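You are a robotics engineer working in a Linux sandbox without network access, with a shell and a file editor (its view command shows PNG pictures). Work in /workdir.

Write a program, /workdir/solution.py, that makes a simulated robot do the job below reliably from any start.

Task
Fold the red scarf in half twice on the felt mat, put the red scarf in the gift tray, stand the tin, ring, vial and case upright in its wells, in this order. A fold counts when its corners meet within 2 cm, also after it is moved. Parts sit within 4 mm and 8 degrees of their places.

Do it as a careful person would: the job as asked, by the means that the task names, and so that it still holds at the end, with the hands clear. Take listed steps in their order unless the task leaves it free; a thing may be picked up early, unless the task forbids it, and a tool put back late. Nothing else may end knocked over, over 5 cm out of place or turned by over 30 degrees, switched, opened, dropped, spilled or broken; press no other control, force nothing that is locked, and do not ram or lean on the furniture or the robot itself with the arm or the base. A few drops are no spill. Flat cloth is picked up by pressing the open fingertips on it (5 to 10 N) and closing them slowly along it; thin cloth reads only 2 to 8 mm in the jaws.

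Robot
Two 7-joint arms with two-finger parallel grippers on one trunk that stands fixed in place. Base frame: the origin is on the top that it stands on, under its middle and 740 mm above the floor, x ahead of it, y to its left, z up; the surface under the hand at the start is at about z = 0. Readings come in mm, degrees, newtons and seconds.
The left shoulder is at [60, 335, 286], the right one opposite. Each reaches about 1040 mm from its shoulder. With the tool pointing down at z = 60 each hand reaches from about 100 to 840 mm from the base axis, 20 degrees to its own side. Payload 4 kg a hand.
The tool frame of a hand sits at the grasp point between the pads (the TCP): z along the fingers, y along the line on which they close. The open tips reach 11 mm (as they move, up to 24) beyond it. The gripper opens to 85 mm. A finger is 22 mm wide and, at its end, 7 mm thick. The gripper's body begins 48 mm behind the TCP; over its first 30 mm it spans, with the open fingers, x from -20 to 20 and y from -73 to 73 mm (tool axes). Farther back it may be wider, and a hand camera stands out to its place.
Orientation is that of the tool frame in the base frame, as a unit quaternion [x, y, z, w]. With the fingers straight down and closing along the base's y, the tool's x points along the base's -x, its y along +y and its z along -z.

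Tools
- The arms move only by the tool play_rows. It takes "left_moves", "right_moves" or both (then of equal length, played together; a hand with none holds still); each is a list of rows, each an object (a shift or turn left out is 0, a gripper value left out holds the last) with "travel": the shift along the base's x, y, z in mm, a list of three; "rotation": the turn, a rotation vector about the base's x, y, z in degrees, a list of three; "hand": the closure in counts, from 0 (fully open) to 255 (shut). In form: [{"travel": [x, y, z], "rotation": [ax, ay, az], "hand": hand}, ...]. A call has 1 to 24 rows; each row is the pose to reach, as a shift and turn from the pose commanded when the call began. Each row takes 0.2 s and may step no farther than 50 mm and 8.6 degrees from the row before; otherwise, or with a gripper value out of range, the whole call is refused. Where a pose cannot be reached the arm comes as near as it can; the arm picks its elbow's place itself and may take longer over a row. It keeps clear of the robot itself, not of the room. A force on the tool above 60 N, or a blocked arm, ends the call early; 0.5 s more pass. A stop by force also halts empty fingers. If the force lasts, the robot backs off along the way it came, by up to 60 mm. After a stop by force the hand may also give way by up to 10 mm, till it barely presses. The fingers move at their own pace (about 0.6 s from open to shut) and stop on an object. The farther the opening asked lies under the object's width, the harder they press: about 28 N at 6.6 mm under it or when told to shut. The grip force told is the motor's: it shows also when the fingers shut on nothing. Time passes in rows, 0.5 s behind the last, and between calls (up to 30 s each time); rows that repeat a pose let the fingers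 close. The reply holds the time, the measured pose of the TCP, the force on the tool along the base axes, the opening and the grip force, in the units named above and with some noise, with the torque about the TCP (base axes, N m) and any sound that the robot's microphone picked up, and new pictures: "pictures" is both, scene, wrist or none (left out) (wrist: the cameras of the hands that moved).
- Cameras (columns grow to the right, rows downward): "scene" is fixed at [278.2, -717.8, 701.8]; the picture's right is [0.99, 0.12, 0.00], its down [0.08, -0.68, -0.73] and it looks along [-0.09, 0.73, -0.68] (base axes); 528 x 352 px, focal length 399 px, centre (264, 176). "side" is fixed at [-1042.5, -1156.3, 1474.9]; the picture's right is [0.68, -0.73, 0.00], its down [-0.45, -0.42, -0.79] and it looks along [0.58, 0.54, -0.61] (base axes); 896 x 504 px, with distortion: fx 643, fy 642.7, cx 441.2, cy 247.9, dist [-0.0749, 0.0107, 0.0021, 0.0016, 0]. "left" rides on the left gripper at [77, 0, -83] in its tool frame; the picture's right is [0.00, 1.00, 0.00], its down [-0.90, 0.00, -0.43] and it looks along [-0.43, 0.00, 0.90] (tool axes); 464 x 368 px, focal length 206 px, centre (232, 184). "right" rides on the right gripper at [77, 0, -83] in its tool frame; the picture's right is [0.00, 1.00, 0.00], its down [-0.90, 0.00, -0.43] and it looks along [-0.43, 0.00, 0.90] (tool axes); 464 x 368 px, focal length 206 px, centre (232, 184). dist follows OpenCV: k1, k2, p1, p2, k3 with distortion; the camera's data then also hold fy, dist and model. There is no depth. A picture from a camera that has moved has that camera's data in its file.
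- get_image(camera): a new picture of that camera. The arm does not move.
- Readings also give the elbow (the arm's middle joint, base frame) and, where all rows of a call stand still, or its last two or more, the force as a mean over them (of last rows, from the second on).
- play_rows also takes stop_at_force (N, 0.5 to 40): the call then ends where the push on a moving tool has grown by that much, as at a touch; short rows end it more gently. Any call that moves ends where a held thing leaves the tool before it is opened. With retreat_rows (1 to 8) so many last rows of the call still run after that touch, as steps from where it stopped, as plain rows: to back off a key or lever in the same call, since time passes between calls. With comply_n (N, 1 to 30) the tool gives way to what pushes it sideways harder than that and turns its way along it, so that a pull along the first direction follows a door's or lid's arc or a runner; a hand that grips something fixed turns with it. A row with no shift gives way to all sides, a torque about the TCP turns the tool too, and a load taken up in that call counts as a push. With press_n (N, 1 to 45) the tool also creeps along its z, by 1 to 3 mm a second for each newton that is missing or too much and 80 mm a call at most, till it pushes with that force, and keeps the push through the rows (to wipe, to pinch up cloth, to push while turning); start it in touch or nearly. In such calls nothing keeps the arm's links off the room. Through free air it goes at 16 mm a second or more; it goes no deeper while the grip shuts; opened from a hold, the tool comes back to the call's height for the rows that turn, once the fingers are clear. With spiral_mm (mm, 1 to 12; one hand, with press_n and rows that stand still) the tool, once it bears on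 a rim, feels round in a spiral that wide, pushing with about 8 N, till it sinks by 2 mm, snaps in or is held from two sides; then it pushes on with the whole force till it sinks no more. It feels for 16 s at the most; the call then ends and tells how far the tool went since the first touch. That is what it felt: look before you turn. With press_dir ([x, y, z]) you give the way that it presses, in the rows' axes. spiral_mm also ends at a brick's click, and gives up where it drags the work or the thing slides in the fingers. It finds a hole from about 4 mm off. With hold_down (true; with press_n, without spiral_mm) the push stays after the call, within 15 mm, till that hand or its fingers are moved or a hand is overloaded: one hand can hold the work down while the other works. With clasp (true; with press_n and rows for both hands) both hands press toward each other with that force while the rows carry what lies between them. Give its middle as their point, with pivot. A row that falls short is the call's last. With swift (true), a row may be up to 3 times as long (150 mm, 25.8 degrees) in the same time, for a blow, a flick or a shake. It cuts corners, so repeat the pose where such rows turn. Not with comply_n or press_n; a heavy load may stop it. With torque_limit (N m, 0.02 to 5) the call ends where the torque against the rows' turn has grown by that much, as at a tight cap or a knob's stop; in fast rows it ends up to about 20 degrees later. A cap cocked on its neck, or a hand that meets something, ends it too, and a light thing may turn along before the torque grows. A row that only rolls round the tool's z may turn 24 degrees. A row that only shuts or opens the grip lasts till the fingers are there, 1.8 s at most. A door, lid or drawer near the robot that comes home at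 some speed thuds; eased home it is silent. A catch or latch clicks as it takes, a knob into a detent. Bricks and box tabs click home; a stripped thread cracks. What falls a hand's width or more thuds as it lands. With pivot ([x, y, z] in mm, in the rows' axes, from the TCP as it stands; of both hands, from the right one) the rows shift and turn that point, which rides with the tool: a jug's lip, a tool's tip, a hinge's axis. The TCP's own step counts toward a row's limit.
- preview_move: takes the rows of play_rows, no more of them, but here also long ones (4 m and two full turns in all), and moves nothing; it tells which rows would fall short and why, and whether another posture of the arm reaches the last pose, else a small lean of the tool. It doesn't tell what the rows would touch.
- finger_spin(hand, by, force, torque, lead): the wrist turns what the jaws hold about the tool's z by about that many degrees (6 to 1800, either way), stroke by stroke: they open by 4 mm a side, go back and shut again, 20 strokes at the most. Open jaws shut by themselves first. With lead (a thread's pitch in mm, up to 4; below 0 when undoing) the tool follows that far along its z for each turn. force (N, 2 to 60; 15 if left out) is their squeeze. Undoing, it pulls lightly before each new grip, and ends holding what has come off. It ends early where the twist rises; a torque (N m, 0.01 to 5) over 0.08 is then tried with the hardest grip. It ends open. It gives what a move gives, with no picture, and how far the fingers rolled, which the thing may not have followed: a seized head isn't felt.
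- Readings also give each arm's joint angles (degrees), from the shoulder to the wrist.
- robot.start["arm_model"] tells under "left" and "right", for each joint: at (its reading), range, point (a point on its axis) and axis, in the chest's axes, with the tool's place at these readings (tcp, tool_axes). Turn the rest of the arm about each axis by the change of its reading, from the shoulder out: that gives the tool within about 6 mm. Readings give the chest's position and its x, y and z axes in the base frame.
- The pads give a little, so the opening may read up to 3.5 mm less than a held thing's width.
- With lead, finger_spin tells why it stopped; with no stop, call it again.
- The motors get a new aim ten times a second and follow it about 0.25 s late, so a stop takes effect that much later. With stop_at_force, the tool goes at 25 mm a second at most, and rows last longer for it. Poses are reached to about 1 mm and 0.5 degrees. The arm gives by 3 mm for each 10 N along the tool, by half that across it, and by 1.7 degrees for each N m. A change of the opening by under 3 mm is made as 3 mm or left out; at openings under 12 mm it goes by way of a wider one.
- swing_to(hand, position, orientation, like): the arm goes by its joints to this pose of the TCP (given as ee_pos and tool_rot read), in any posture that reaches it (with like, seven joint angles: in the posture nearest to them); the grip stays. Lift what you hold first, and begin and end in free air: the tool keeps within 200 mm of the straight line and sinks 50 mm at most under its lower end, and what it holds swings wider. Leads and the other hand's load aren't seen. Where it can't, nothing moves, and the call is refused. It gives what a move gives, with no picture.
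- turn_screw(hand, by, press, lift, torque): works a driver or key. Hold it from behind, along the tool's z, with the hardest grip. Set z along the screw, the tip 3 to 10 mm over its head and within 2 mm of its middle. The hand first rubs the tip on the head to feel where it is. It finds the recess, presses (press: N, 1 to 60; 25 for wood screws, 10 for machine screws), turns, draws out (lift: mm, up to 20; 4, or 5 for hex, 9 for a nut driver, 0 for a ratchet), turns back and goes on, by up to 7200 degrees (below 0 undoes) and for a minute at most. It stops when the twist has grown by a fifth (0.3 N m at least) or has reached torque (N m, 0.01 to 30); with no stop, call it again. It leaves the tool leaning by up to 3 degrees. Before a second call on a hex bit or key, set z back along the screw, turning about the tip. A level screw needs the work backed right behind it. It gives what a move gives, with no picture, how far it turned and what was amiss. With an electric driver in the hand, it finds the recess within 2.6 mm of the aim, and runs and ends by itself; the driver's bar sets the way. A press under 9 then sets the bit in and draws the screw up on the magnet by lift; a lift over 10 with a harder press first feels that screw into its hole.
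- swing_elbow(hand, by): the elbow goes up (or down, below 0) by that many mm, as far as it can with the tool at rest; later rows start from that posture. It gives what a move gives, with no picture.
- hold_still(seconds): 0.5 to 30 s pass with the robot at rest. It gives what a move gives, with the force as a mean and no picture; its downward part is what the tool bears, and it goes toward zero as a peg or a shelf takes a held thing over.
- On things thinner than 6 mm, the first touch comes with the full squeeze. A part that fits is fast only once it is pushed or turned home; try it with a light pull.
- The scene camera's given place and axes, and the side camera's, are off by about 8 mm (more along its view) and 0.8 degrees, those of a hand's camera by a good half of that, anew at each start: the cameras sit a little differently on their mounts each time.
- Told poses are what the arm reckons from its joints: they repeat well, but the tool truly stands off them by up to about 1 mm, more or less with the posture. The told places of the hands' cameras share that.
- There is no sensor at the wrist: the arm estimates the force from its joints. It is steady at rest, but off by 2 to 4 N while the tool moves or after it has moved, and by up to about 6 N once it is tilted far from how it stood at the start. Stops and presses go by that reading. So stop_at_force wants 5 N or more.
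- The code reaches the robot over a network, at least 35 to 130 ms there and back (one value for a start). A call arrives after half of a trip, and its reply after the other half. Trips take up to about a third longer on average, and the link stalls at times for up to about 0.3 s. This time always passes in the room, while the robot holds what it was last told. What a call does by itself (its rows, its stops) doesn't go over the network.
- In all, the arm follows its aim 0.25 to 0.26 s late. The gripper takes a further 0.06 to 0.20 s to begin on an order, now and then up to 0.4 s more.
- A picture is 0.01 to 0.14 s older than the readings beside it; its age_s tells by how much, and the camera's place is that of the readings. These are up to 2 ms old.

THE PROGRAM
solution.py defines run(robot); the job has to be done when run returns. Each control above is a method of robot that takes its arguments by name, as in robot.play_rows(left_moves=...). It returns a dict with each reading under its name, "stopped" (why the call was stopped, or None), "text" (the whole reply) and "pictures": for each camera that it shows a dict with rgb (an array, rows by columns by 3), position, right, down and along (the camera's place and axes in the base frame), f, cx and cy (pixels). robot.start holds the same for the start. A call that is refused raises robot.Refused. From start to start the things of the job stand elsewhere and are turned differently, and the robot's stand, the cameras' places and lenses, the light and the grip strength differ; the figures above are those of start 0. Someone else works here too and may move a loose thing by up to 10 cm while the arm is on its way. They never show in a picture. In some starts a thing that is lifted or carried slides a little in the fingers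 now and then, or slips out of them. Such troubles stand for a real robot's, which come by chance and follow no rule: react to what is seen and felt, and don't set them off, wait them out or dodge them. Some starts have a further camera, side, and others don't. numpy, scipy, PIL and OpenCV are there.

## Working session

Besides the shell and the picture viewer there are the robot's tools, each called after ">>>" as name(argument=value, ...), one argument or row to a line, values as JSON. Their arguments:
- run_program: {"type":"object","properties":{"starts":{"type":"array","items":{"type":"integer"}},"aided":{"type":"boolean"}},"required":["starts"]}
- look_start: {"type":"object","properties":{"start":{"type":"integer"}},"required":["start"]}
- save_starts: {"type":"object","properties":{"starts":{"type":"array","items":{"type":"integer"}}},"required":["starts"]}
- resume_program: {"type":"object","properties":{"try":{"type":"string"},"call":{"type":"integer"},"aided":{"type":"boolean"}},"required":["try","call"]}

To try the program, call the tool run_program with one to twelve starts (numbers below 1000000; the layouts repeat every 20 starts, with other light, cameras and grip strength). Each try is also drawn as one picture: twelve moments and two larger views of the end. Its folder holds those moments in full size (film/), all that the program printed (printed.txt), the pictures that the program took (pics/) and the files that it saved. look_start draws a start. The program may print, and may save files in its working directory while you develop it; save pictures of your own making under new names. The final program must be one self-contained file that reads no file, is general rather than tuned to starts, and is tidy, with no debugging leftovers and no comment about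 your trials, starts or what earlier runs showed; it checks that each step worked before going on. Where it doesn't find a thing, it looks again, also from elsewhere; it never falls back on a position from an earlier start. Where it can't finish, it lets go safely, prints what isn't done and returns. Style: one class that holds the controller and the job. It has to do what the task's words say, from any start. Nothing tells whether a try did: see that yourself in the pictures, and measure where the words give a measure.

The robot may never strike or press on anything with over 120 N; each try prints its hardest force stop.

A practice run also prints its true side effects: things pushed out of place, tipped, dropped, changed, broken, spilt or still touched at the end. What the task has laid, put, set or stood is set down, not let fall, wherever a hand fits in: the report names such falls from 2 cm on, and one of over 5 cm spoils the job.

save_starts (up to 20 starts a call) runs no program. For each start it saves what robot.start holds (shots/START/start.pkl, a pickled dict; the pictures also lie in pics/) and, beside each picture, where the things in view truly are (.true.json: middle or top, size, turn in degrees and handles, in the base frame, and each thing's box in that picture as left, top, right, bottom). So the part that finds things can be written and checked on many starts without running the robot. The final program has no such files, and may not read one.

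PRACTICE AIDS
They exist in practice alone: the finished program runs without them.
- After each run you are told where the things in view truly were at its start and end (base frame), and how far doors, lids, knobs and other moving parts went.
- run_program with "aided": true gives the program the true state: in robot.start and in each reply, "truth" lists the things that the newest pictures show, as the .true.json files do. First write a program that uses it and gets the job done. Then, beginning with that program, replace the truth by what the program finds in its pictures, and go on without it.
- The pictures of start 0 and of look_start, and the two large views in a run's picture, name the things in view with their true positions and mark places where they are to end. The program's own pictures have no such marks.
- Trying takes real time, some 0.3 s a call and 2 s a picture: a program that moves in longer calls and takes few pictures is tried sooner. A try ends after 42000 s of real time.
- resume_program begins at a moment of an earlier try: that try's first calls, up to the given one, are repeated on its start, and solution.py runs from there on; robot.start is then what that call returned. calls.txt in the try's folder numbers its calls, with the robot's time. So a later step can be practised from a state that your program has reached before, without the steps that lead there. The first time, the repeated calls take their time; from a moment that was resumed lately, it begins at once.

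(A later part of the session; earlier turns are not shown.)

```bash
cd /workdir && cat dev/p0_head.py dev/p1_motion.py
```

```text
"""Fold the red scarf twice, lay it in the gift tray and stand four parts in the tray's wells.

Lengths are in mm, angles in degrees, forces in newtons, all in the base frame unless said otherwise.
A hand's yaw is 0 with its camera toward -x and its jaws closing along y; its tilt leans it toward its camera.
The pose of a thing is (x, y, z of its foot, roll, pitch, yaw).
"""
import cv2
import numpy as np
from scipy.ndimage import map_coordinates, maximum_filter
from scipy.optimize import least_squares
from scipy.spatial.transform import Rotation as Rot

SIDES = {"left": 1, "right": -1}
UP = np.array([0.0, 0.0, 1.0])
DOWN = Rot.from_quat([0, 1, 0, 0])
WRIST = 309.0                   # from the TCP back to the wrist's centre
NEAR, FAR = 258.0, 712.0        # distances of the wrist from the shoulder at which the arm works well

SCARF, MAT = 360.0, 3.5         # side of the scarf, height at which it lies
PINCH, HALF = 161.0, 159.0      # from the scarf's middle to each hand when it pinches, and when it carries
FLIP_SLOPE = 26.0               # of the arc on which the second fold is turned over
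SPAN, BIAS = 32.0, 5.0          # opening of the jaws for that pinch, and their turn against the edge
NUDGE, GATHER = 18.0, 64.0      # how far the four corners are pushed together, and the opening that takes them
ROLL = 8.0                      # lifts the inner finger clear of the cloth while the outer one pushes
DROOP = 180.0                   # length of the folded scarf as it hangs from its corners
INSERT_TOP, WELL_FLOOR = 16.0, 8.0
BAY = 147.0                     # from the row of wells to the middle of the tray's free bay
PARTS = {                       # width, height, place of the well along the row; in the order of the task
    "tin": (50.0, 25.0, 74.0),
    "ring": (32.0, 26.0, 16.5),
    "vial": (23.0, 42.0, -27.5),
    "case": (44.0, 29.0, -77.0),
}
OPEN_BY = 16.0                  # the jaws come down this much wider than the part
HOVERS = (110.0, 55.0)          # heights over the grasp from which a part is looked at
CARRY = 50.0                    # height of a carried part's foot

# Pictures are read in three tones: log brightness, log red over green and log blue over green.
LIGHT, RED, BLUE = np.eye(3)
CUES = {    # the tone in which a part stands out, that patch's size and height, and its ranges of red and blue
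    "tin": (RED + BLUE, 20.0, 25.0, (0.04, 0.65), (-0.14, 0.22)),
    "ring": (-LIGHT, 9.0, 26.0, (0.11, 1.2), (-1.3, -0.08)),
    "vial": (-RED - 0.5 * BLUE, 8.0, 24.0, (-1.0, 0.15), (-1.5, -0.2)),
    "case": (BLUE - RED, 24.0, 22.0, (-0.8, -0.04), (0.15, 1.2)),
}
SURE = {"tin": 0.45, "ring": 0.86, "vial": 0.48, "case": 0.5}       # share of its edges that must show


class Job:
    """Controller and job. A step that cannot be done raises RuntimeError, which work() reports."""

    def __init__(self, robot):
        self.robot = robot
        self.now = robot.start
        self.model = {s: {k: np.array(v, float) for k, v in robot.start["arm_model"][s].items()} for s in SIDES}
        self.chest = np.array(robot.start["chest position"], float)
        self.chest_axes = np.array(robot.start["chest axes"], float).T
        self.shoulder = {s: self.chest + self.chest_axes @ (self.model[s]["point"][0] * (1, 1, 0)) for s in SIDES}
        self.mount = {s: np.zeros(6) for s in SIDES}
        self.scarf = {}
        self.insert = None
        self.loose = {}
        self.done = []

    # ------------------------------------------------------------------ readings and kinematics

    def call(self, name, **args):
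        self.now = getattr(self.robot, name)(**args)
        return self.now

    def pos(self, side):
        return np.array(self.now[side + "_ee_pos"], float)

    def ori(self, side):
        return Rot.from_quat(self.now[side + "_tool_rot"])

    def width(self, side):
        return float(self.now[side + "_width"])

    @staticmethod
    def tool(yaw, tilt=0.0):
        return Rot.from_euler("z", yaw, degrees=True) * DOWN * Rot.from_euler("y", -tilt, degrees=True)

    @staticmethod
    def counts(width):
        return int(round(np.clip(255 * (1 - width / 85.0), 0, 255)))

    @staticmethod
    def tip(width):
        """How far the fingertips reach beyond the TCP at this opening."""
        return 24.0 - 13.0 * (width / 85.0) ** 2

    def wrist(self, side, pos, rot):
        """The wrist's centre, seen from the shoulder."""
        return pos - WRIST * rot.apply(UP) - self.shoulder[side]

    def strain(self, side, pos, rot):
        """How far the wrist would be outside the room in which the arm works well."""
        reach = self.wrist(side, pos, rot)
        distance = np.linalg.norm(reach)
        return max(0.0, NEAR - distance, distance - FAR, 190.0 - np.linalg.norm(reach[:2]))

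    def leaning(self, side, pos, yaw, toward=None):
        """The pose at pos that leans no more than its reach asks, along the arm or along the bearing given."""
        pos = np.array(pos, float)
        toward = self.bearing(pos - self.shoulder[side]) if toward is None else toward
        hinge = np.r_[self.heading(toward + 90), 0]
        turns = [Rot.from_rotvec(hinge * np.radians(lean)) * self.tool(yaw) for lean in sorted(range(-36, 37), key=abs)]
        return pos, min(turns, key=lambda rot: self.strain(side, pos, rot))

    def within(self, side, point, least, most):
        """The point, shifted along the arm until it lies between these distances from the shoulder."""
        out = point - self.shoulder[side][:2]
        return point + out * (np.clip(np.linalg.norm(out), least, most) / np.linalg.norm(out) - 1)

    def chain(self, side, joints):
        """TCP, tool axes, and a point and the axis of each joint."""
        model = self.model[side]
        turn, shift = self.chest_axes, self.chest
        points, axes = np.empty((7, 3)), np.empty((7, 3))
        steps = Rot.from_rotvec(model["axis"] * np.radians(joints - model["at"])[:, None]).as_matrix()
        for i in range(7):
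            points[i] = turn @ model["point"][i] + shift
            axes[i] = turn @ model["axis"][i]
            turn = turn @ steps[i]
            shift = points[i] - turn @ model["point"][i]
        return turn @ model["tcp"] + shift, turn @ model["tool_axes"].T, points, axes

    def posture(self, side, pos, rot):
        """Joint angles that reach a pose with the elbow up, or None."""
        model, goal = self.model[side], rot.as_matrix()
        low, high = model["range"].T + np.array([[1.5], [-1.5]])
        joints = np.array([self.bearing(self.wrist(side, pos, rot)) * np.sign(model["axis"][0][2]), 25, 0, 100, 0, 55, 0])
        _, facing, _, axes = self.chain(side, joints)
        twist = Rot.from_matrix(goal @ facing.T).as_quat()
        joints[6] = (np.degrees(2 * np.arctan2(twist[:3] @ axes[6], twist[3])) + 180) % 360 - 180
        for step in range(60):
            joints = np.clip(joints, low, high)
            tcp, facing, points, axes = self.chain(side, joints)
            error = np.r_[(pos - tcp) / 300.0, Rot.from_matrix(goal @ facing.T).as_rotvec()]
            if step > 5 and np.abs(error).max() < 2e-3:
                return joints
            jacobian = np.vstack([np.cross(axes, tcp - points).T / 300.0, axes.T])
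            inverse = jacobian.T @ np.linalg.inv(jacobian @ jacobian.T + 2e-3 * np.eye(6))
            upright = -0.3 * np.radians(joints) * (np.arange(7) == 2) * (step < 25)
            change = inverse @ error + upright - inverse @ (jacobian @ upright)
            joints = joints + np.degrees(change * min(1.0, 0.4 / max(np.abs(change).max(), 1e-9)))
        return None

    def stance(self, side, pos, rot):
        """A pose as the wrist's radius and bearing about the shoulder, height, unwrapped yaw and the hand's lean."""
        reach = self.wrist(side, pos, rot)
        _, _, z, w = (DOWN.inv() * rot).as_quat()
        bearing = self.bearing(reach)
        yaw = bearing + (-np.degrees(2 * np.arctan2(z, w)) - bearing) % 360
        lean = np.degrees((self.tool(yaw).inv() * rot).as_rotvec())
        return np.r_[np.linalg.norm(reach[:2]), bearing, pos[2], yaw, lean[:2]]

    def from_stance(self, side, stance):
        radius, bearing, z, yaw = stance[:4]
        rot = self.tool(yaw) * Rot.from_rotvec(np.radians(np.r_[stance[4:], 0]))
        return np.r_[self.shoulder[side][:2] + radius * self.heading(bearing) + WRIST * rot.apply(UP)[:2], z], rot

    # ------------------------------------------------------------------ moving

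    def rows(self, rows, **options):
        return self.call("play_rows", **{side + "_moves": r for side, r in rows.items()}, **options)

    def grip(self, sides, *widths):
        self.rows({side: [{"hand": self.counts(w)} for w in widths] for side in sides})

    def spaced(self, paths, step):
        """Rows of poses through the waypoints of each hand; a waypoint is a position or (position, rotation)."""
        last = {side: (self.pos(side), self.ori(side)) for side in paths}
        rows = []
        for waypoints in zip(*paths.values()):
            goal = {s: w if isinstance(w, tuple) else (w, last[s][1]) for s, w in zip(paths, waypoints)}
            legs = {s: (goal[s][0] - last[s][0], (goal[s][1] * last[s][1].inv()).as_rotvec()) for s in paths}
            count = max(1, *(int(np.ceil(max(np.linalg.norm(shift) / step, np.degrees(np.linalg.norm(turn)) / 8.0)))
                             for shift, turn in legs.values()))
            rows += [{s: (last[s][0] + f * shift, Rot.from_rotvec(f * turn) * last[s][1])
                      for s, (shift, turn) in legs.items()} for f in np.arange(1, count + 1) / count]
            last = goal
        return rows

    def near(self, side, pos, rot, distance=6.0):
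        return (np.linalg.norm(self.pos(side) - pos) < distance
                and np.degrees((rot * self.ori(side).inv()).magnitude()) < distance / 2)

    def follow(self, rows, grip=None, **options):
        """Plays rows of poses; tells whether the hands got through them."""
        hand = {} if grip is None else {"hand": self.counts(grip)}
        while rows:
            batch, rows = rows[:24], rows[24:]
            moves = {}
            for side in batch[0]:
                here, back = self.pos(side), self.ori(side).inv()
                moves[side] = [{"travel": (row[side][0] - here).tolist(),
                                "rotation": np.degrees((row[side][1] * back).as_rotvec()).tolist(), **hand}
                               for row in batch]
            if self.rows(moves, **options)["stopped"] or not all(self.near(s, *p, 8.0) for s, p in batch[-1].items()):
                return False
            rows = rows and self.spaced({side: [row[side] for row in rows] for side in rows[0]}, 49.0)
        return True

    def move(self, paths, step=45.0, **options):
        return self.follow(self.spaced(paths, step), **options)

    def swing(self, side, pos, rot):
        """Goes by the joints, to an elbow-up posture where there is one."""
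        like = self.posture(side, pos, rot)
        try:
            self.call("swing_to", hand=side, position=pos.tolist(), orientation=rot.as_quat().tolist(),
                      **({} if like is None else {"like": like.tolist()}))
        except self.robot.Refused:
            return False
        return self.near(side, pos, rot)

    def round_shoulder(self, side, pos, rot, **options):
        """Goes round the shoulder, the way that keeps the wrist within its reach and its range of turn."""
        start, end = self.stance(side, self.pos(side), self.ori(side)), self.stance(side, pos, rot)
        span = end - start
        length = np.linalg.norm([span[0], np.radians(span[1]) * max(start[0], end[0]), span[2]])
        count = int(max(length / 40, np.linalg.norm(span[3:]) / 7.5)) + 1
        return self.move({side: [self.from_stance(side, start + span * (k + 1) / count) for k in range(count)]},
                         step=48.0, **options)

    def travel(self, side, pos, rot, **options):
        """Takes an empty hand through free air."""
        if self.round_shoulder(side, pos, rot, **options):
            return True
        self.rise(side, 200.0)
        return (self.swing(side, np.r_[pos[:2], max(pos[2], 160.0)], rot)
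                and self.move({side: [(pos, rot)]}, **options))

    def rise(self, side, z, **options):
        if self.pos(side)[2] < z - 3:
            self.move({side: [np.r_[self.pos(side)[:2], z]]}, **options)

    def view_from(self, side, point, z, yaw):
        """A view from a pose in free air, or None where the hand does not get there."""
        if self.travel(side, *self.leaning(side, np.r_[point, z], yaw), grip=85.0):
            return self.look(side)
        return None

    def park(self, side):
        """Takes a hand up and over to its own side of the scarf."""
        sign = SIDES[side]
        aside = sign * max(335.0, sign * self.scarf[side][1] + 200.0)
        if not self.travel(side, *self.leaning(side, [350.0, aside, 360.0], 180.0), grip=85.0):
            raise RuntimeError(f"the {side} hand cannot get out of the way")
```

```bash
cd /workdir && cat dev/p2_vision.py
```

```text
    # ------------------------------------------------------------------ pictures

    @staticmethod
    def develop(picture):
        """A view: the picture's tones and the camera as the arm tells it."""
        rgb = np.asarray(picture["rgb"], np.float32)
        logs = np.log(cv2.GaussianBlur(rgb, (0, 0), 0.6) + 6)
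        return {"tones": np.dstack([logs.mean(2), logs[..., 0] - logs[..., 1], logs[..., 2] - logs[..., 1]]),
                "redness": rgb[..., 0] - rgb[..., 1],
                "told": (np.array(picture["position"], float),
                         np.array([picture[k] for k in ("right", "down", "along")], float).T),
                "f": picture["f"], "centre": np.array([picture["cx"], picture["cy"]]) - 0.5}

    @staticmethod
    def mounted(view, mount):
        """The view with its camera corrected by a shift and a turn on its mount."""
        eye, axes = view["told"]
        return dict(view, eye=eye + axes @ mount[:3], axes=axes @ Rot.from_rotvec(np.radians(mount[3:])).as_matrix())

    def look(self, side):
        reply = self.rows({side: [{}]}, pictures="wrist")
        return self.mounted(self.develop(reply["pictures"][side]), self.mount[side])

    @staticmethod
    def project(view, points):
        local = (points - view["eye"]) @ view["axes"]
        return view["f"] * local[..., :2] / np.maximum(local[..., 2:], 1e-3) + view["centre"]

    @staticmethod
    def ground(view, pixels, z):
        """Where the rays through these pixels meet the level z; rays that do not go down end far away."""
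        rays = np.c_[(pixels - view["centre"]) / view["f"], np.ones(len(pixels))] @ view["axes"].T
        return view["eye"][:2] + rays[:, :2] * (z - view["eye"][2]) / np.minimum(rays[:, 2:], -1e-3)

    @staticmethod
    def sample(image, pixels):
        """Values between the pixels; NaN outside the picture."""
        if image.ndim == 3:
            return np.stack([Job.sample(image[..., k], pixels) for k in range(3)], -1)
        return map_coordinates(image, [pixels[..., 1], pixels[..., 0]], order=1, cval=np.nan)

    @staticmethod
    def heading(angle):
        return np.array([np.cos(np.radians(angle)), np.sin(np.radians(angle))])

    @staticmethod
    def bearing(vector):
        return float(np.degrees(np.arctan2(vector[1], vector[0])))

    @staticmethod
    def turned(vectors, angle):
        c, s = Job.heading(angle)
        return np.asarray(vectors, float) @ np.array([[c, s], [-s, c]])

    # ------------------------------------------------------------------ seeing the scarf

    @staticmethod
    def cloth(view):
        """Mask of the largest red patch, with the dots of its pattern filled."""
        tones = view["tones"]
        red = ((tones[..., 1] > 0.65) & (tones[..., 2] > -0.25)).astype(np.uint8)
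        red = cv2.morphologyEx(red, cv2.MORPH_CLOSE, np.ones((9, 9), np.uint8))
        patches = cv2.findContours(red, cv2.RETR_EXTERNAL, cv2.CHAIN_APPROX_NONE)[0]
        mask = np.zeros_like(red)
        if patches:
            cv2.drawContours(mask, [max(patches, key=cv2.contourArea)], 0, 1, -1)
        return mask

    def hem(self, view):
        """Pixels, to a fraction, at which the scarf borders on the mat."""
        contours = cv2.findContours(self.cloth(view), cv2.RETR_EXTERNAL, cv2.CHAIN_APPROX_NONE)[0]
        if not contours or len(contours[0]) < 40:
            return np.empty((0, 2))
        border = contours[0][:, 0].astype(float)
        along = np.roll(border, -4, 0) - np.roll(border, 4, 0)
        outward = np.c_[-along[:, 1], along[:, 0]] / np.maximum(np.linalg.norm(along, axis=1), 1e-6)[:, None]
        probes = border[:, None] + np.arange(-3, 3.01, 0.5)[:, None] * outward[:, None]
        redness, tones = self.sample(view["redness"], probes), self.sample(view["tones"], probes)
        inner, outer = redness[:, :3].max(1), redness[:, -1]
        on_mat = ((tones[:, -1, 0] > tones[:, 0, 0] - 0.35) & (tones[:, -1, 1] < 0.25) & (tones[:, -1, 2] > -0.35)
                  & (inner - outer > 20))
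        share = np.clip((redness - outer[:, None]) / np.maximum(inner - outer, 1)[:, None], 0, 1)
        return (border + (0.5 * share[:, 3:].sum(1) - 1.75)[:, None] * outward)[on_mat]

    def flat_scarf(self, views):
        """Rough middle and angle of the flat scarf, or None unless all of it shows."""
        points = np.vstack([self.ground(v, self.hem(v), MAT) for v in views]).astype(np.float32)
        if len(points) < 100:
            return None
        middle, size, angle = cv2.minAreaRect(points)
        if np.abs(np.array(size) - SCARF).max() > 30:
            return None
        return np.r_[middle, (angle + 45) % 90 - 45]

    def calibrate(self, views, square):
        """Finds the camera's mount and the scarf's square that agree best with its hem in all views."""
        hems = [self.hem(v)[::2] for v in views]

        def misfit(x):
            points = np.vstack([self.ground(self.mounted(v, x[:6]), h, MAT) for v, h in zip(views, hems)])
            return np.r_[np.abs(self.turned(points - x[6:8], -x[8])).max(1) - x[9] / 2, x[:3] / 5, x[3:6] / 0.5]

        rough = least_squares(misfit, np.r_[np.zeros(6), square, SCARF], loss="soft_l1", f_scale=5)
        fine = least_squares(misfit, rough.x, loss="cauchy", f_scale=0.6)
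        errors = np.split(np.abs(fine.fun[:-6]), np.cumsum([len(h) for h in hems])[:-1])
        return fine.x[:6], fine.x[6:9], max(np.percentile(e, 70) for e in errors if len(e))

    # ------------------------------------------------------------------ seeing rigid things
    # A thing is drawn as edge points: place, direction, and the mix of tones that rises by 1 to the right of it.

    @staticmethod
    def arc(radius, z, rise, middle=(0.0, 0.0), toward=0.0, span=360.0, count=32):
        angles = np.radians(toward + ((np.arange(count) + 0.5) / count - 0.5) * span)
        c, s = np.cos(angles), np.sin(angles)
        return np.c_[middle[0] + radius * c, middle[1] + radius * s, np.full(count, z), -s, c, np.zeros(count),
                     np.tile(rise, (count, 1))]

    @staticmethod
    def stroke(start, end, rise, count=8):
        start, span = np.array(start, float), np.subtract(end, start)
        return np.c_[start + np.linspace(0.14, 0.86, count)[:, None] * span,
                     np.tile(np.r_[span / np.linalg.norm(span), rise], (count, 1))]

    def flanks(self, radius, height, toward, rise):
        """The two sides of an upright cylinder that is seen from this bearing; the tones rise inward."""
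        flank = radius * self.heading(toward + 90)
        return np.vstack([self.stroke(np.r_[flank, height], np.r_[flank, 0], rise, 6),
                          self.stroke(np.r_[-flank, 0], np.r_[-flank, height], rise, 6)])

    def square(self, side, z, rises, middle=(0.0, 0.0)):
        corners = [np.r_[self.heading(90 * k - 45) * side / 2 ** 0.5 + middle, z] for k in range(5)]
        return np.vstack([self.stroke(a, b, rise, 10) for a, b, rise in zip(corners, corners[1:], rises)])

    def drawing(self, name, eye):
        """The edges of a thing, in its own frame, that a camera at eye sees."""
        if name == "tin":
            return np.vstack([self.arc(24.1, 25.0, -BLUE / 0.13), self.arc(20.5, 25.0, -RED / 0.08)])
        near = self.bearing(eye)
        if name == "ring":
            return np.vstack([self.arc(10.55, 26.3, LIGHT / 0.3, count=24), self.flanks(16.2, 25, near, (RED - BLUE) / 0.1),
                              self.arc(15.2, 1.0, (BLUE - RED) / 0.15, toward=near, span=170, count=12),
                              self.arc(16.2, 25.0, (BLUE - RED) / 0.08, toward=near + 180, span=170, count=6)])
        if name == "vial":
            return np.vstack([self.arc(8.6, 31.3, (-RED - 0.2 * LIGHT) / 0.2, toward=near, span=130, count=16),
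                              self.arc(9.85, 41.4, -LIGHT / 0.15, toward=near, span=170, count=12),
                              self.flanks(11.1, 30, near, -(RED + 0.2 * LIGHT) / 0.15)])
        if name == "case":
            walls = [eye[:2] @ self.heading(90 * k) > 22 + 0.05 * eye[2] for k in range(4)]
            return self.square(44.0, 29.0, [-LIGHT / 0.3 if shows else (RED - BLUE) / 0.35 for shows in walls])
        edges = [self.stroke((106, 41.4, INSERT_TOP), (-106, 41.4, INSERT_TOP), (LIGHT - RED) / 0.3, 24)]
        for part, (width, _, place) in PARTS.items():
            if part in self.done:
                continue
            if part == "case":
                edges.append(self.square(width + 2, INSERT_TOP, [LIGHT / 0.12] * 4, (place, 0)))
            else:
                edges.append(self.arc(width / 2 + 1, INSERT_TOP, LIGHT / 0.12, (place, 0)))
        return np.vstack(edges)

    @staticmethod
    def attitude(pose):
        return Rot.from_euler("zyx", pose[:2:-1], degrees=True)

    def seen_edges(self, view, name, pose):
        return self.drawing(name, self.attitude(pose).inv().apply(view["eye"] - pose[:3]))

    def imaged(self, view, edges, pose):
        """Pixels of the edge points of a thing at this pose, and the normals there."""
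        turn = self.attitude(pose).as_matrix().T
        points = edges[:, :3] @ turn + pose[:3]
        pixels = self.project(view, points)
        along = self.project(view, points + 0.5 * edges[:, 3:6] @ turn) - pixels
        return pixels, np.c_[-along[:, 1], along[:, 0]] / np.maximum(np.linalg.norm(along, axis=1), 1e-9)[:, None]

    def contrast(self, view, edges, pixels, normals):
        step = self.sample(view["tones"], pixels + normals) - self.sample(view["tones"], pixels - normals)
        return np.nan_to_num((step * edges[:, 6:]).sum(-1))

    def snap(self, view, name, pose, reach):
        """Slides a thing's drawing over the picture by up to reach pixels; gives the best pose and its support."""
        edges = self.seen_edges(view, name, pose)
        pixels, normals = self.imaged(view, edges, pose)
        grid = np.arange(-reach, reach + 0.1, max(1.0, reach / 8))
        shifts = np.stack(np.meshgrid(grid, grid), -1).reshape(-1, 2)
        support = np.clip(self.contrast(view, edges, pixels + shifts[:, None], normals), -1, 1).mean(1)
        level = pose[2] + edges[:, 2].mean()
        anchor = self.project(view, np.r_[pose[:2], level])
        place = self.ground(view, anchor + shifts[[support.argmax()]], level)[0]
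        return np.r_[place, pose[2:]], support.max()

    def fit(self, views, name, pose, free=None, reaches=(4, 2)):
        """Draws a thing onto the nearest edges in the views; gives its pose and the share of it that shows."""
        pose = np.array(pose, float)
        free = list(free or ((0, 1, 5) if name in ("case", "insert") else (0, 1)))
        for reach in reaches:
            matches = []
            for view in views:
                edges = self.seen_edges(view, name, pose)
                pixels, normals = self.imaged(view, edges, pose)
                steps = np.arange(-reach - 0.5, reach + 0.51, 0.5)
                rise = self.contrast(view, edges, pixels + steps[:, None, None] * normals, normals)
                best = (rise * np.exp(-0.5 * (steps[:, None] / reach) ** 2))[1:-1].argmax(0) + 1
                before, peak, after = (rise[best + k, np.arange(len(best))] for k in (-1, 0, 1))
                nudge = np.clip(0.25 * (after - before) / np.maximum(2 * peak - before - after, 1e-6), -0.5, 0.5)
                matches.append((view, edges, pixels + (steps[best] + nudge)[:, None] * normals, normals,
                                np.sqrt(np.clip(peak, 0, 1))))

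            def misfit(change, start=pose, matches=matches):
                trial = start.copy()
                trial[free] += change
                return np.concatenate([((self.imaged(v, e, trial)[0] - found) * n).sum(1) * weight
                                       for v, e, found, n, weight in matches] + [change / 100])

            pose[free] += least_squares(misfit, np.zeros(len(free)), loss="cauchy", f_scale=reach / 5).x
        rises = [self.contrast(v, e, *self.imaged(v, e, pose)) for v, e, *_ in matches]
        return pose, float(np.clip(np.concatenate(rises), -1, 1).mean())

    def find_insert(self, view):
        """Pose of the purple insert, its y toward the tray's bay, or None."""
        tones = view["tones"]
        purple = ((tones[..., 1] > 0.17) & (tones[..., 1] < 0.55) & (tones[..., 2] > 0.11)).astype(np.uint8)
        purple = cv2.morphologyEx(purple, cv2.MORPH_OPEN, np.ones((3, 3), np.uint8))
        for patch in cv2.findContours(purple, cv2.RETR_EXTERNAL, cv2.CHAIN_APPROX_NONE)[0]:
            points = self.ground(view, patch[:, 0].astype(float), INSERT_TOP).astype(np.float32)
            middle, size, angle = cv2.minAreaRect(points)
            if 180 < max(size) < 230 and 50 < min(size) < 100:
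                angle += 90 * (size[1] > size[0])
                starts = [self.snap(view, "insert", np.r_[middle, 0, 0, 0, (a + 180) % 360 - 180], 8)[0]
                          for a in (angle, angle + 180)]
                pose, support = max((self.fit([view], "insert", p) for p in starts), key=lambda found: found[1])
                if support > 0.35:
                    return pose
        return None

    def in_tray_frame(self, point):
        return self.turned(point[:2] - self.insert[:2], -self.insert[5])

    def find_part(self, view, name, near=None, within=130.0):
        """Pose of a part that stands on the table beside the tray (and within reach of near), or None."""
        tone, size, level, reds, blues = CUES[name]
        scale = view["f"] / (view["eye"][2] - level)
        cue = (view["tones"] @ tone).astype(np.float32)
        blobs = cv2.GaussianBlur(cue, (0, 0), 0.5 * size * scale) - cv2.GaussianBlur(cue, (0, 0), 1.2 * size * scale)
        _, red, blue = cv2.split(cv2.GaussianBlur(view["tones"], (0, 0), 1.0))
        tinted = (reds[0] < red) & (red < reds[1]) & (blues[0] < blue) & (blue < blues[1])
        rows, columns = np.nonzero((blobs == maximum_filter(blobs, 7)) & (blobs > 0.02) & tinted)
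        order = np.argsort(-blobs[rows, columns])
        starts = []
        for place in self.ground(view, np.c_[columns, rows][order].astype(float), level):
            x, y = self.in_tray_frame(place)
            if (abs(x) < 109 and -44 < y < 256) or abs(x) > 450 or not -245 < y < 260:
                continue
            if near is None or np.linalg.norm(place - near[:2]) < within:
                starts += [self.snap(view, name, np.r_[place, 0, 0, 0, yaw], round(12 * scale))
                           for yaw in (range(0, 90, 10) if name == "case" else (0,))]
            if len(starts) >= 30:
                break
        fits = [self.fit([view], name, pose) for pose, _ in sorted(starts, key=lambda start: -start[1])[:3]]
        pose, support = max(fits, key=lambda found: found[1], default=(None, 0))
        return pose if support > SURE[name] else None
```

```bash
cd /workdir && cat dev/p3_cloth.py
```

```text
    # ------------------------------------------------------------------ finding the work

    def survey(self):
        """Finds the scarf and the tray, and learns from the scarf's hem how each camera sits on its hand."""
        for side, sign in SIDES.items():
            self.rise(side, 330.0, grip=85.0)
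        for side, sign in SIDES.items():
            if not self.swing(side, *self.leaning(side, [380.0, sign * 270.0, 400.0], 180.0)):
                raise RuntimeError(f"the {side} hand cannot get over the table")
        views = {side: [self.look(side)] for side in SIDES}
        square = self.flat_scarf(views["left"] + views["right"])
        for side, point in (("left", (420, 100)), ("left", (420, 480)), ("right", (420, -100)), ("right", (420, -480))):
            if square is None:
                views[side] += filter(None, [self.view_from(side, point, 400.0, 180.0)])
                square = self.flat_scarf(views[side][-1:])
        if square is None:
            raise RuntimeError("the flat scarf is not in sight")
        self.scarf = {side: square for side in SIDES}
        self.park("right")
        for side in SIDES:
            self.study_scarf(side, views[side])
            self.park(side)
        self.find_tray(self.mounted(views["right"][0], self.mount["right"]))

    def study_scarf(self, side, views):
        sign = SIDES[side]
        for _ in range(3):
            middle, angle = self.scarf[side][:2], self.scarf[side][2]
            for offset, z, yaw, reach in (((0, 0), 340, 180, 590), ((0, 150), 200, 180 + 90 * sign, 620),
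                                          ((110, 160), 140, 180, 660), ((-90, 120), 220, 180 - 90 * sign, 620)):
                point = self.within(side, middle + self.turned([offset[0], sign * offset[1]], angle), 220, reach)
                views = views + list(filter(None, [self.view_from(side, point, z, yaw + angle)]))
            mount, square, error = self.calibrate(views, self.scarf[side])
            if error < 1.5 and len(views) > 2:
                self.mount[side], self.scarf[side] = mount, square
                return
            views, self.scarf[side] = [], square
        raise RuntimeError("the views of the scarf do not agree")

    def find_tray(self, view=None):
        """Finds the insert from above, then measures its wells from two sides."""
        rough = view and self.find_insert(view)
        for point in ((380, -200), (330, -450), (250, -650), (520, -400)):
            if rough is None:
                view = self.view_from("right", point, 380.0, 180.0)
                rough = view and self.find_insert(view)
        if rough is None:
            raise RuntimeError("the gift tray is not in sight")
        self.insert = rough

    # ------------------------------------------------------------------ handling cloth

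    def press(self, rows, force):
        self.rows(rows, press_n=force, press_dir=[0, 0, -1])

    def squeeze(self, sides, start, end, force, rows=1):
        """Changes the opening while the fingertips stay pressed on the mat."""
        self.press({side: [{"hand": self.counts(w), "travel": [0, 0, self.tip(w) - self.tip(start)]}
                           for w in np.linspace(start, end, rows + 1)[1:]] for side in sides}, force)

    def ridge(self, side, outward):
        """How deep the hem is notched between the fingers, as it is where the cloth has risen between them."""
        view = self.look(side)
        along, out = np.meshgrid(np.arange(-36.0, 37.0), np.arange(-5.0, 40.0, 0.5), indexing="ij")
        points = self.pos(side)[:2] + self.turned(np.dstack([out, along]), outward)
        tones = self.sample(view["tones"], self.project(view, np.dstack([points, np.full(out.shape, MAT)])))
        hem, along = np.where((tones[..., 1] > 0.55) & (tones[..., 2] > -0.3), out, -5.0).max(1), along[:, 0]
        beside = np.abs(along) > 20
        return (np.polyval(np.polyfit(along[beside], hem[beside], 1), along) - hem)[np.abs(along) < 8].max()

    def pinch(self, spots, angle):
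        """Presses the open fingertips on at each hand's spot by an edge and closes them on a ridge of cloth."""
        empty = list(spots)
        for attempt in range(4):
            landing = MAT + 1.3 + self.tip(SPAN)
            turn = {side: self.tool(angle + 180 + 90 * SIDES[side] + BIAS + 3 * attempt) for side in empty}
            if not self.move({side: [(np.r_[spots[side], landing + above], turn[side]) for above in (20, 0)]
                              for side in empty}, grip=SPAN):
                raise RuntimeError("the fingers cannot get down to the scarf")
            self.press({side: [{}] * 4 for side in empty}, 42.0)
            self.squeeze(empty, SPAN, 15.0, 42.0)
            self.press({side: [{}] * 3 for side in empty}, 8.0)
            risen = [side for side in empty if self.ridge(side, angle + 90 * SIDES[side]) > 2.3 or attempt > 1]
            flat = [side for side in empty if side not in risen]
            if risen:
                self.grip(risen, 0)
            if flat:
                self.squeeze(flat, 15.0, SPAN, 6.0, rows=4)
            empty = flat + [side for side in risen if self.width(side) < 1.0]
            if not empty:
                return
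            self.move({side: [self.pos(side) + 20 * UP] for side in empty})
        raise RuntimeError("the fingers get no hold of the scarf")

    def carry_cloth(self, paths, step):
        """Moves hands that hold cloth. A stop for a lost load counts only if the jaws are empty too."""
        rows = self.spaced(paths, step)
        for _ in range(4):
            arrived = self.follow(rows)
            if min(self.width(side) for side in paths) < 0.25:
                raise RuntimeError("the scarf slipped out of the fingers")
            if arrived:
                return
            side = next(iter(paths))
            passed = int(np.argmin([np.linalg.norm(row[side][0] - self.pos(side)) for row in rows]))
            rows = self.spaced({side: [row[side] for row in rows[passed:]] for side in paths}, 49.0)
        raise RuntimeError("the hands cannot carry the scarf on")

    def cloth_outline(self, view, z):
        """The scarf's outline on the level z."""
        contours = cv2.findContours(self.cloth(view), cv2.RETR_EXTERNAL, cv2.CHAIN_APPROX_NONE)[0]
        if not contours or len(contours[0]) < 40:
            raise RuntimeError("the scarf is not where it was laid")
        return self.ground(view, contours[0][:, 0].astype(float), z)

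    @staticmethod
    def corner(outline, signs):
        """Where the outermost edges meet at the corner that points along these signs of x and y."""
        points = outline * signs
        tip = points[points.sum(1).argmax()]
        return points[np.linalg.norm(points - tip, axis=1) < 25].max(0) * signs

    def fold_once(self):
        """Lifts the scarf by the middles of two opposite edges and lays it down halved. Both hands keep hold."""
        middle, angle = self.scarf["left"][:2], self.scarf["left"][2]
        spots = {side: self.scarf[side][:2] + self.turned([0, sign * PINCH], self.scarf[side][2])
                 for side, sign in SIDES.items()}
        for side, sign in SIDES.items():
            if not self.travel(side, np.r_[spots[side], 130.0], self.tool(angle + 180 + 90 * sign)):
                raise RuntimeError("the scarf's edge is out of reach")
        self.pinch(spots, angle)

        def both(waypoints):
            return {side: [self.leaning(side, np.r_[point + self.turned([0, sign * HALF], angle), z],
                                        angle + 180 + 90 * sign, angle + 90) for point, z in waypoints]
                    for side, sign in SIDES.items()}

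        hang = middle + self.turned([590.0 - middle[0], np.clip(100.0 - middle[1], -25, 110)], angle)
        self.carry_cloth(both([(middle, 100), (middle, 235), ((middle + hang) / 2, 235), (hang, 235)]), 35.0)
        self.rows({side: [{}] * 5 for side in SIDES})
        back = -self.heading(angle)
        self.carry_cloth(both([(hang + back * run, z) for run, z in ((30, 222), (55, 190), (255, 50), (280, 36))]), 25.0)
        return hang + back * 280, angle

    def fold_again(self, crease, angle):
        """The left hand turns its end of the crease over onto the other one. Gives the open corner."""
        def at(x, y, z):
            return np.r_[crease + self.turned([x, y], angle), z]

        def outline(x, y, z):
            view = self.view_from("right", self.within("right", at(x, y, 0)[:2], 250, 660), z, 180.0 + angle)
            if view is None:
                raise RuntimeError("the right hand cannot get over the scarf to look at it")
            return self.turned(self.cloth_outline(view, MAT + 1) - crease, -angle)

        self.grip(["right"], 26.0)
        self.move({"right": [at(-5, -HALF, 110)]})
        half = outline(150, -100, 240.0)
        far, near = self.corner(half, (1, 1)), self.corner(half, (1, -1))
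        shift = self.flip_shift(far, near)
        self.travel("right", *self.leaning("right", at(110, -HALF - 300, 240), 180.0))
        path = []
        for phase in np.arange(1, 13) / 12:
            bulge, drift = 0.9 * HALF * np.sin(np.pi * phase), 50.0 * phase
            ahead, up = bulge * self.heading(self.slope) + (drift, 0.7 * drift)
            path.append((at(ahead + phase * shift[0], HALF * np.cos(np.pi * phase) + phase * shift[1], 36 + up),
                         self.tool(270.0 + angle - self.sweep * phase ** self.lead)))
        self.carry_cloth({"left": path + [at(shift[0], shift[1] - HALF, 40)]}, 25.0)
        self.grip(["left"], 26.0)
        self.move({"left": [self.pos("left") + 70 * UP, at(80, -60, 190)]})
        self.park("left")
        quarter = outline(near[0] - 50, near[1] + 20, 130.0)
        return at(*self.corner(quarter, (1, -1)), 0)[:2]

    def flip_shift(self, far, near):
        return np.array([0.0, 2.0])

    def blade(self, point, bearing, width, roll):
        """The right hand's pose when its outer finger stands on the mat at point and faces along the bearing."""
        ahead = np.r_[self.heading(bearing), 0]
        lean = Rot.from_rotvec(np.cross(ahead, UP) * np.radians(roll))
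        rot = lean * self.tool(bearing + 90)
        edge = np.r_[point, MAT + 7 * np.sin(np.radians(roll))]
        return edge + lean.apply(ahead) * width / 2 - rot.apply(UP) * self.tip(width), rot

    def plough(self, stations):
        """Slides the outer finger over the mat through stations (x, y, bearing, opening, roll), pushing the cloth."""
        stations = np.array(stations, float)
        start, rot = self.blade(stations[0, :2], *stations[0, 2:])
        self.rise("right", 60.0)
        if not (self.travel("right", start + 35 * UP, rot, grip=stations[0, 3])
                and self.move({"right": [(start + 1.5 * UP, rot)]})):
            raise RuntimeError("the fingers cannot get down beside the scarf's corner")
        self.press({"right": [{}] * 5}, 12.0)
        rows = []
        for a, b in zip(stations, stations[1:]):
            for station in np.linspace(a, b, int(np.ceil((np.abs(b - a) / (6, 6, 7, 8, 3)).max())) + 1)[1:]:
                pos, turn = self.blade(station[:2], *station[2:])
                rows.append({"hand": self.counts(station[3]), "travel": (pos - start).tolist(),
                             "rotation": np.degrees((turn * rot.inv()).as_rotvec()).tolist()})
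        self.press({"right": rows}, 12.0)

    def gather(self, point, bearing, span):
        """Stations that close the jaws along the bearing, the inner finger standing still, from this opening."""
        return [(*(point + self.heading(bearing) * (span - width)), bearing, width, roll)
                for width, roll in ((span, ROLL), (32.0, ROLL), (12.0, 0.0))]

    def take_corners(self, corner, angle):
        """Pushes the four corners together from two sides, then gathers them into the right hand."""
        def at(x, y):
            return corner + self.turned([x, y], angle)

        inward = self.heading(135.0 + angle)
        if self.sides:
            self.plough([(*at(-9, y), 90 + angle, GATHER, ROLL) for y in (-4, NUDGE)])
            self.move({"right": [self.pos("right") + np.r_[at(0, -4) - corner, 2], self.pos("right") + 30 * UP]})
            stations = [(*at(x, NUDGE), 180 + angle, GATHER, ROLL) for x in (6, -NUDGE)]
        else:
            stations = [(*at(4, -4), 135 + angle, GATHER, ROLL)]
        stations += self.gather(at(-NUDGE - self.extra, NUDGE + self.extra), 135 + angle, GATHER)
        for _ in range(3):
            self.plough(stations)
            self.grip(["right"], 0)
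            spot = self.pos("right")
            lift = [spot + np.r_[inward * run, up] for run, up in ((3, 15), (20, 40), (55, 55))]
            self.move({"right": lift}, step=15.0)
            if self.left_behind(spot, inward) > 28 and self.width("right") > 0.25:
                return
            self.move({"right": lift[::-1] + [spot + 3 * UP]}, step=15.0)
            self.grip(["right"], 15, 25)
            stations = self.gather(spot[:2] - 8 * inward, 135 + angle, 44.0)
        raise RuntimeError("the fingers do not get all layers of the scarf")

    def left_behind(self, spot, inward):
        return np.linalg.norm(self.cloth_outline(self.look("right"), MAT) - spot[:2], axis=1).min()

    def stow_scarf(self, corner, angle):
        """Lets the folded scarf hang from its four corners and lays it in the bay along a diagonal."""
        self.take_corners(corner, angle)
        here, inward = self.pos("right")[:2], self.heading(135.0 + angle)
        self.carry_cloth({"right": [self.leaning("right", np.r_[here + inward * run, z], 225.0 + angle)
                                    for run, z in ((45, 170), (60, DROOP + 90))]}, 30.0)
        bay = self.insert[:2] + self.turned([0, BAY + 3], self.insert[5])
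        trail = max((self.insert[5] + a for a in (135.0, 45.0)), key=lambda a: min(
            np.linalg.norm(bay + run * self.heading(a) - self.shoulder["right"][:2]) for run in (115, -55)))

        def over(run, z):
            return self.leaning("right", np.r_[bay + run * self.heading(trail), z], trail + 90)

        start = self.stance("right", self.pos("right"), self.ori("right"))
        end = self.stance("right", *over(115, DROOP + 90))
        self.carry_cloth({"right": [self.from_stance("right", start + f * (end - start))
                                    for f in np.arange(1, 5) / 4]}, 30.0)
        self.rows({"right": [{}] * 5})
        self.carry_cloth({"right": [over(*p) for p in ((115, DROOP + 35), (95, DROOP + 5), (-20, 62), (-55, 32))]}, 20.0)
        self.grip(["right"], 15, 25)
        self.move({"right": [self.pos("right") + 30 * UP, over(-45, 110)]})
        view = self.view_from("right", self.within("right", bay, 260, 640), 220.0, 180.0)
        x, y = self.turned(self.cloth_outline(view, 10.0) - self.insert[:2], -self.insert[5]).T
        self.report_bay(x, y)
        if np.abs(x).max() > 118 or np.abs(y - BAY).max() > 118:
            raise RuntimeError("the scarf does not lie inside the tray's bay")

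    def report_bay(self, x, y):
        pass
```

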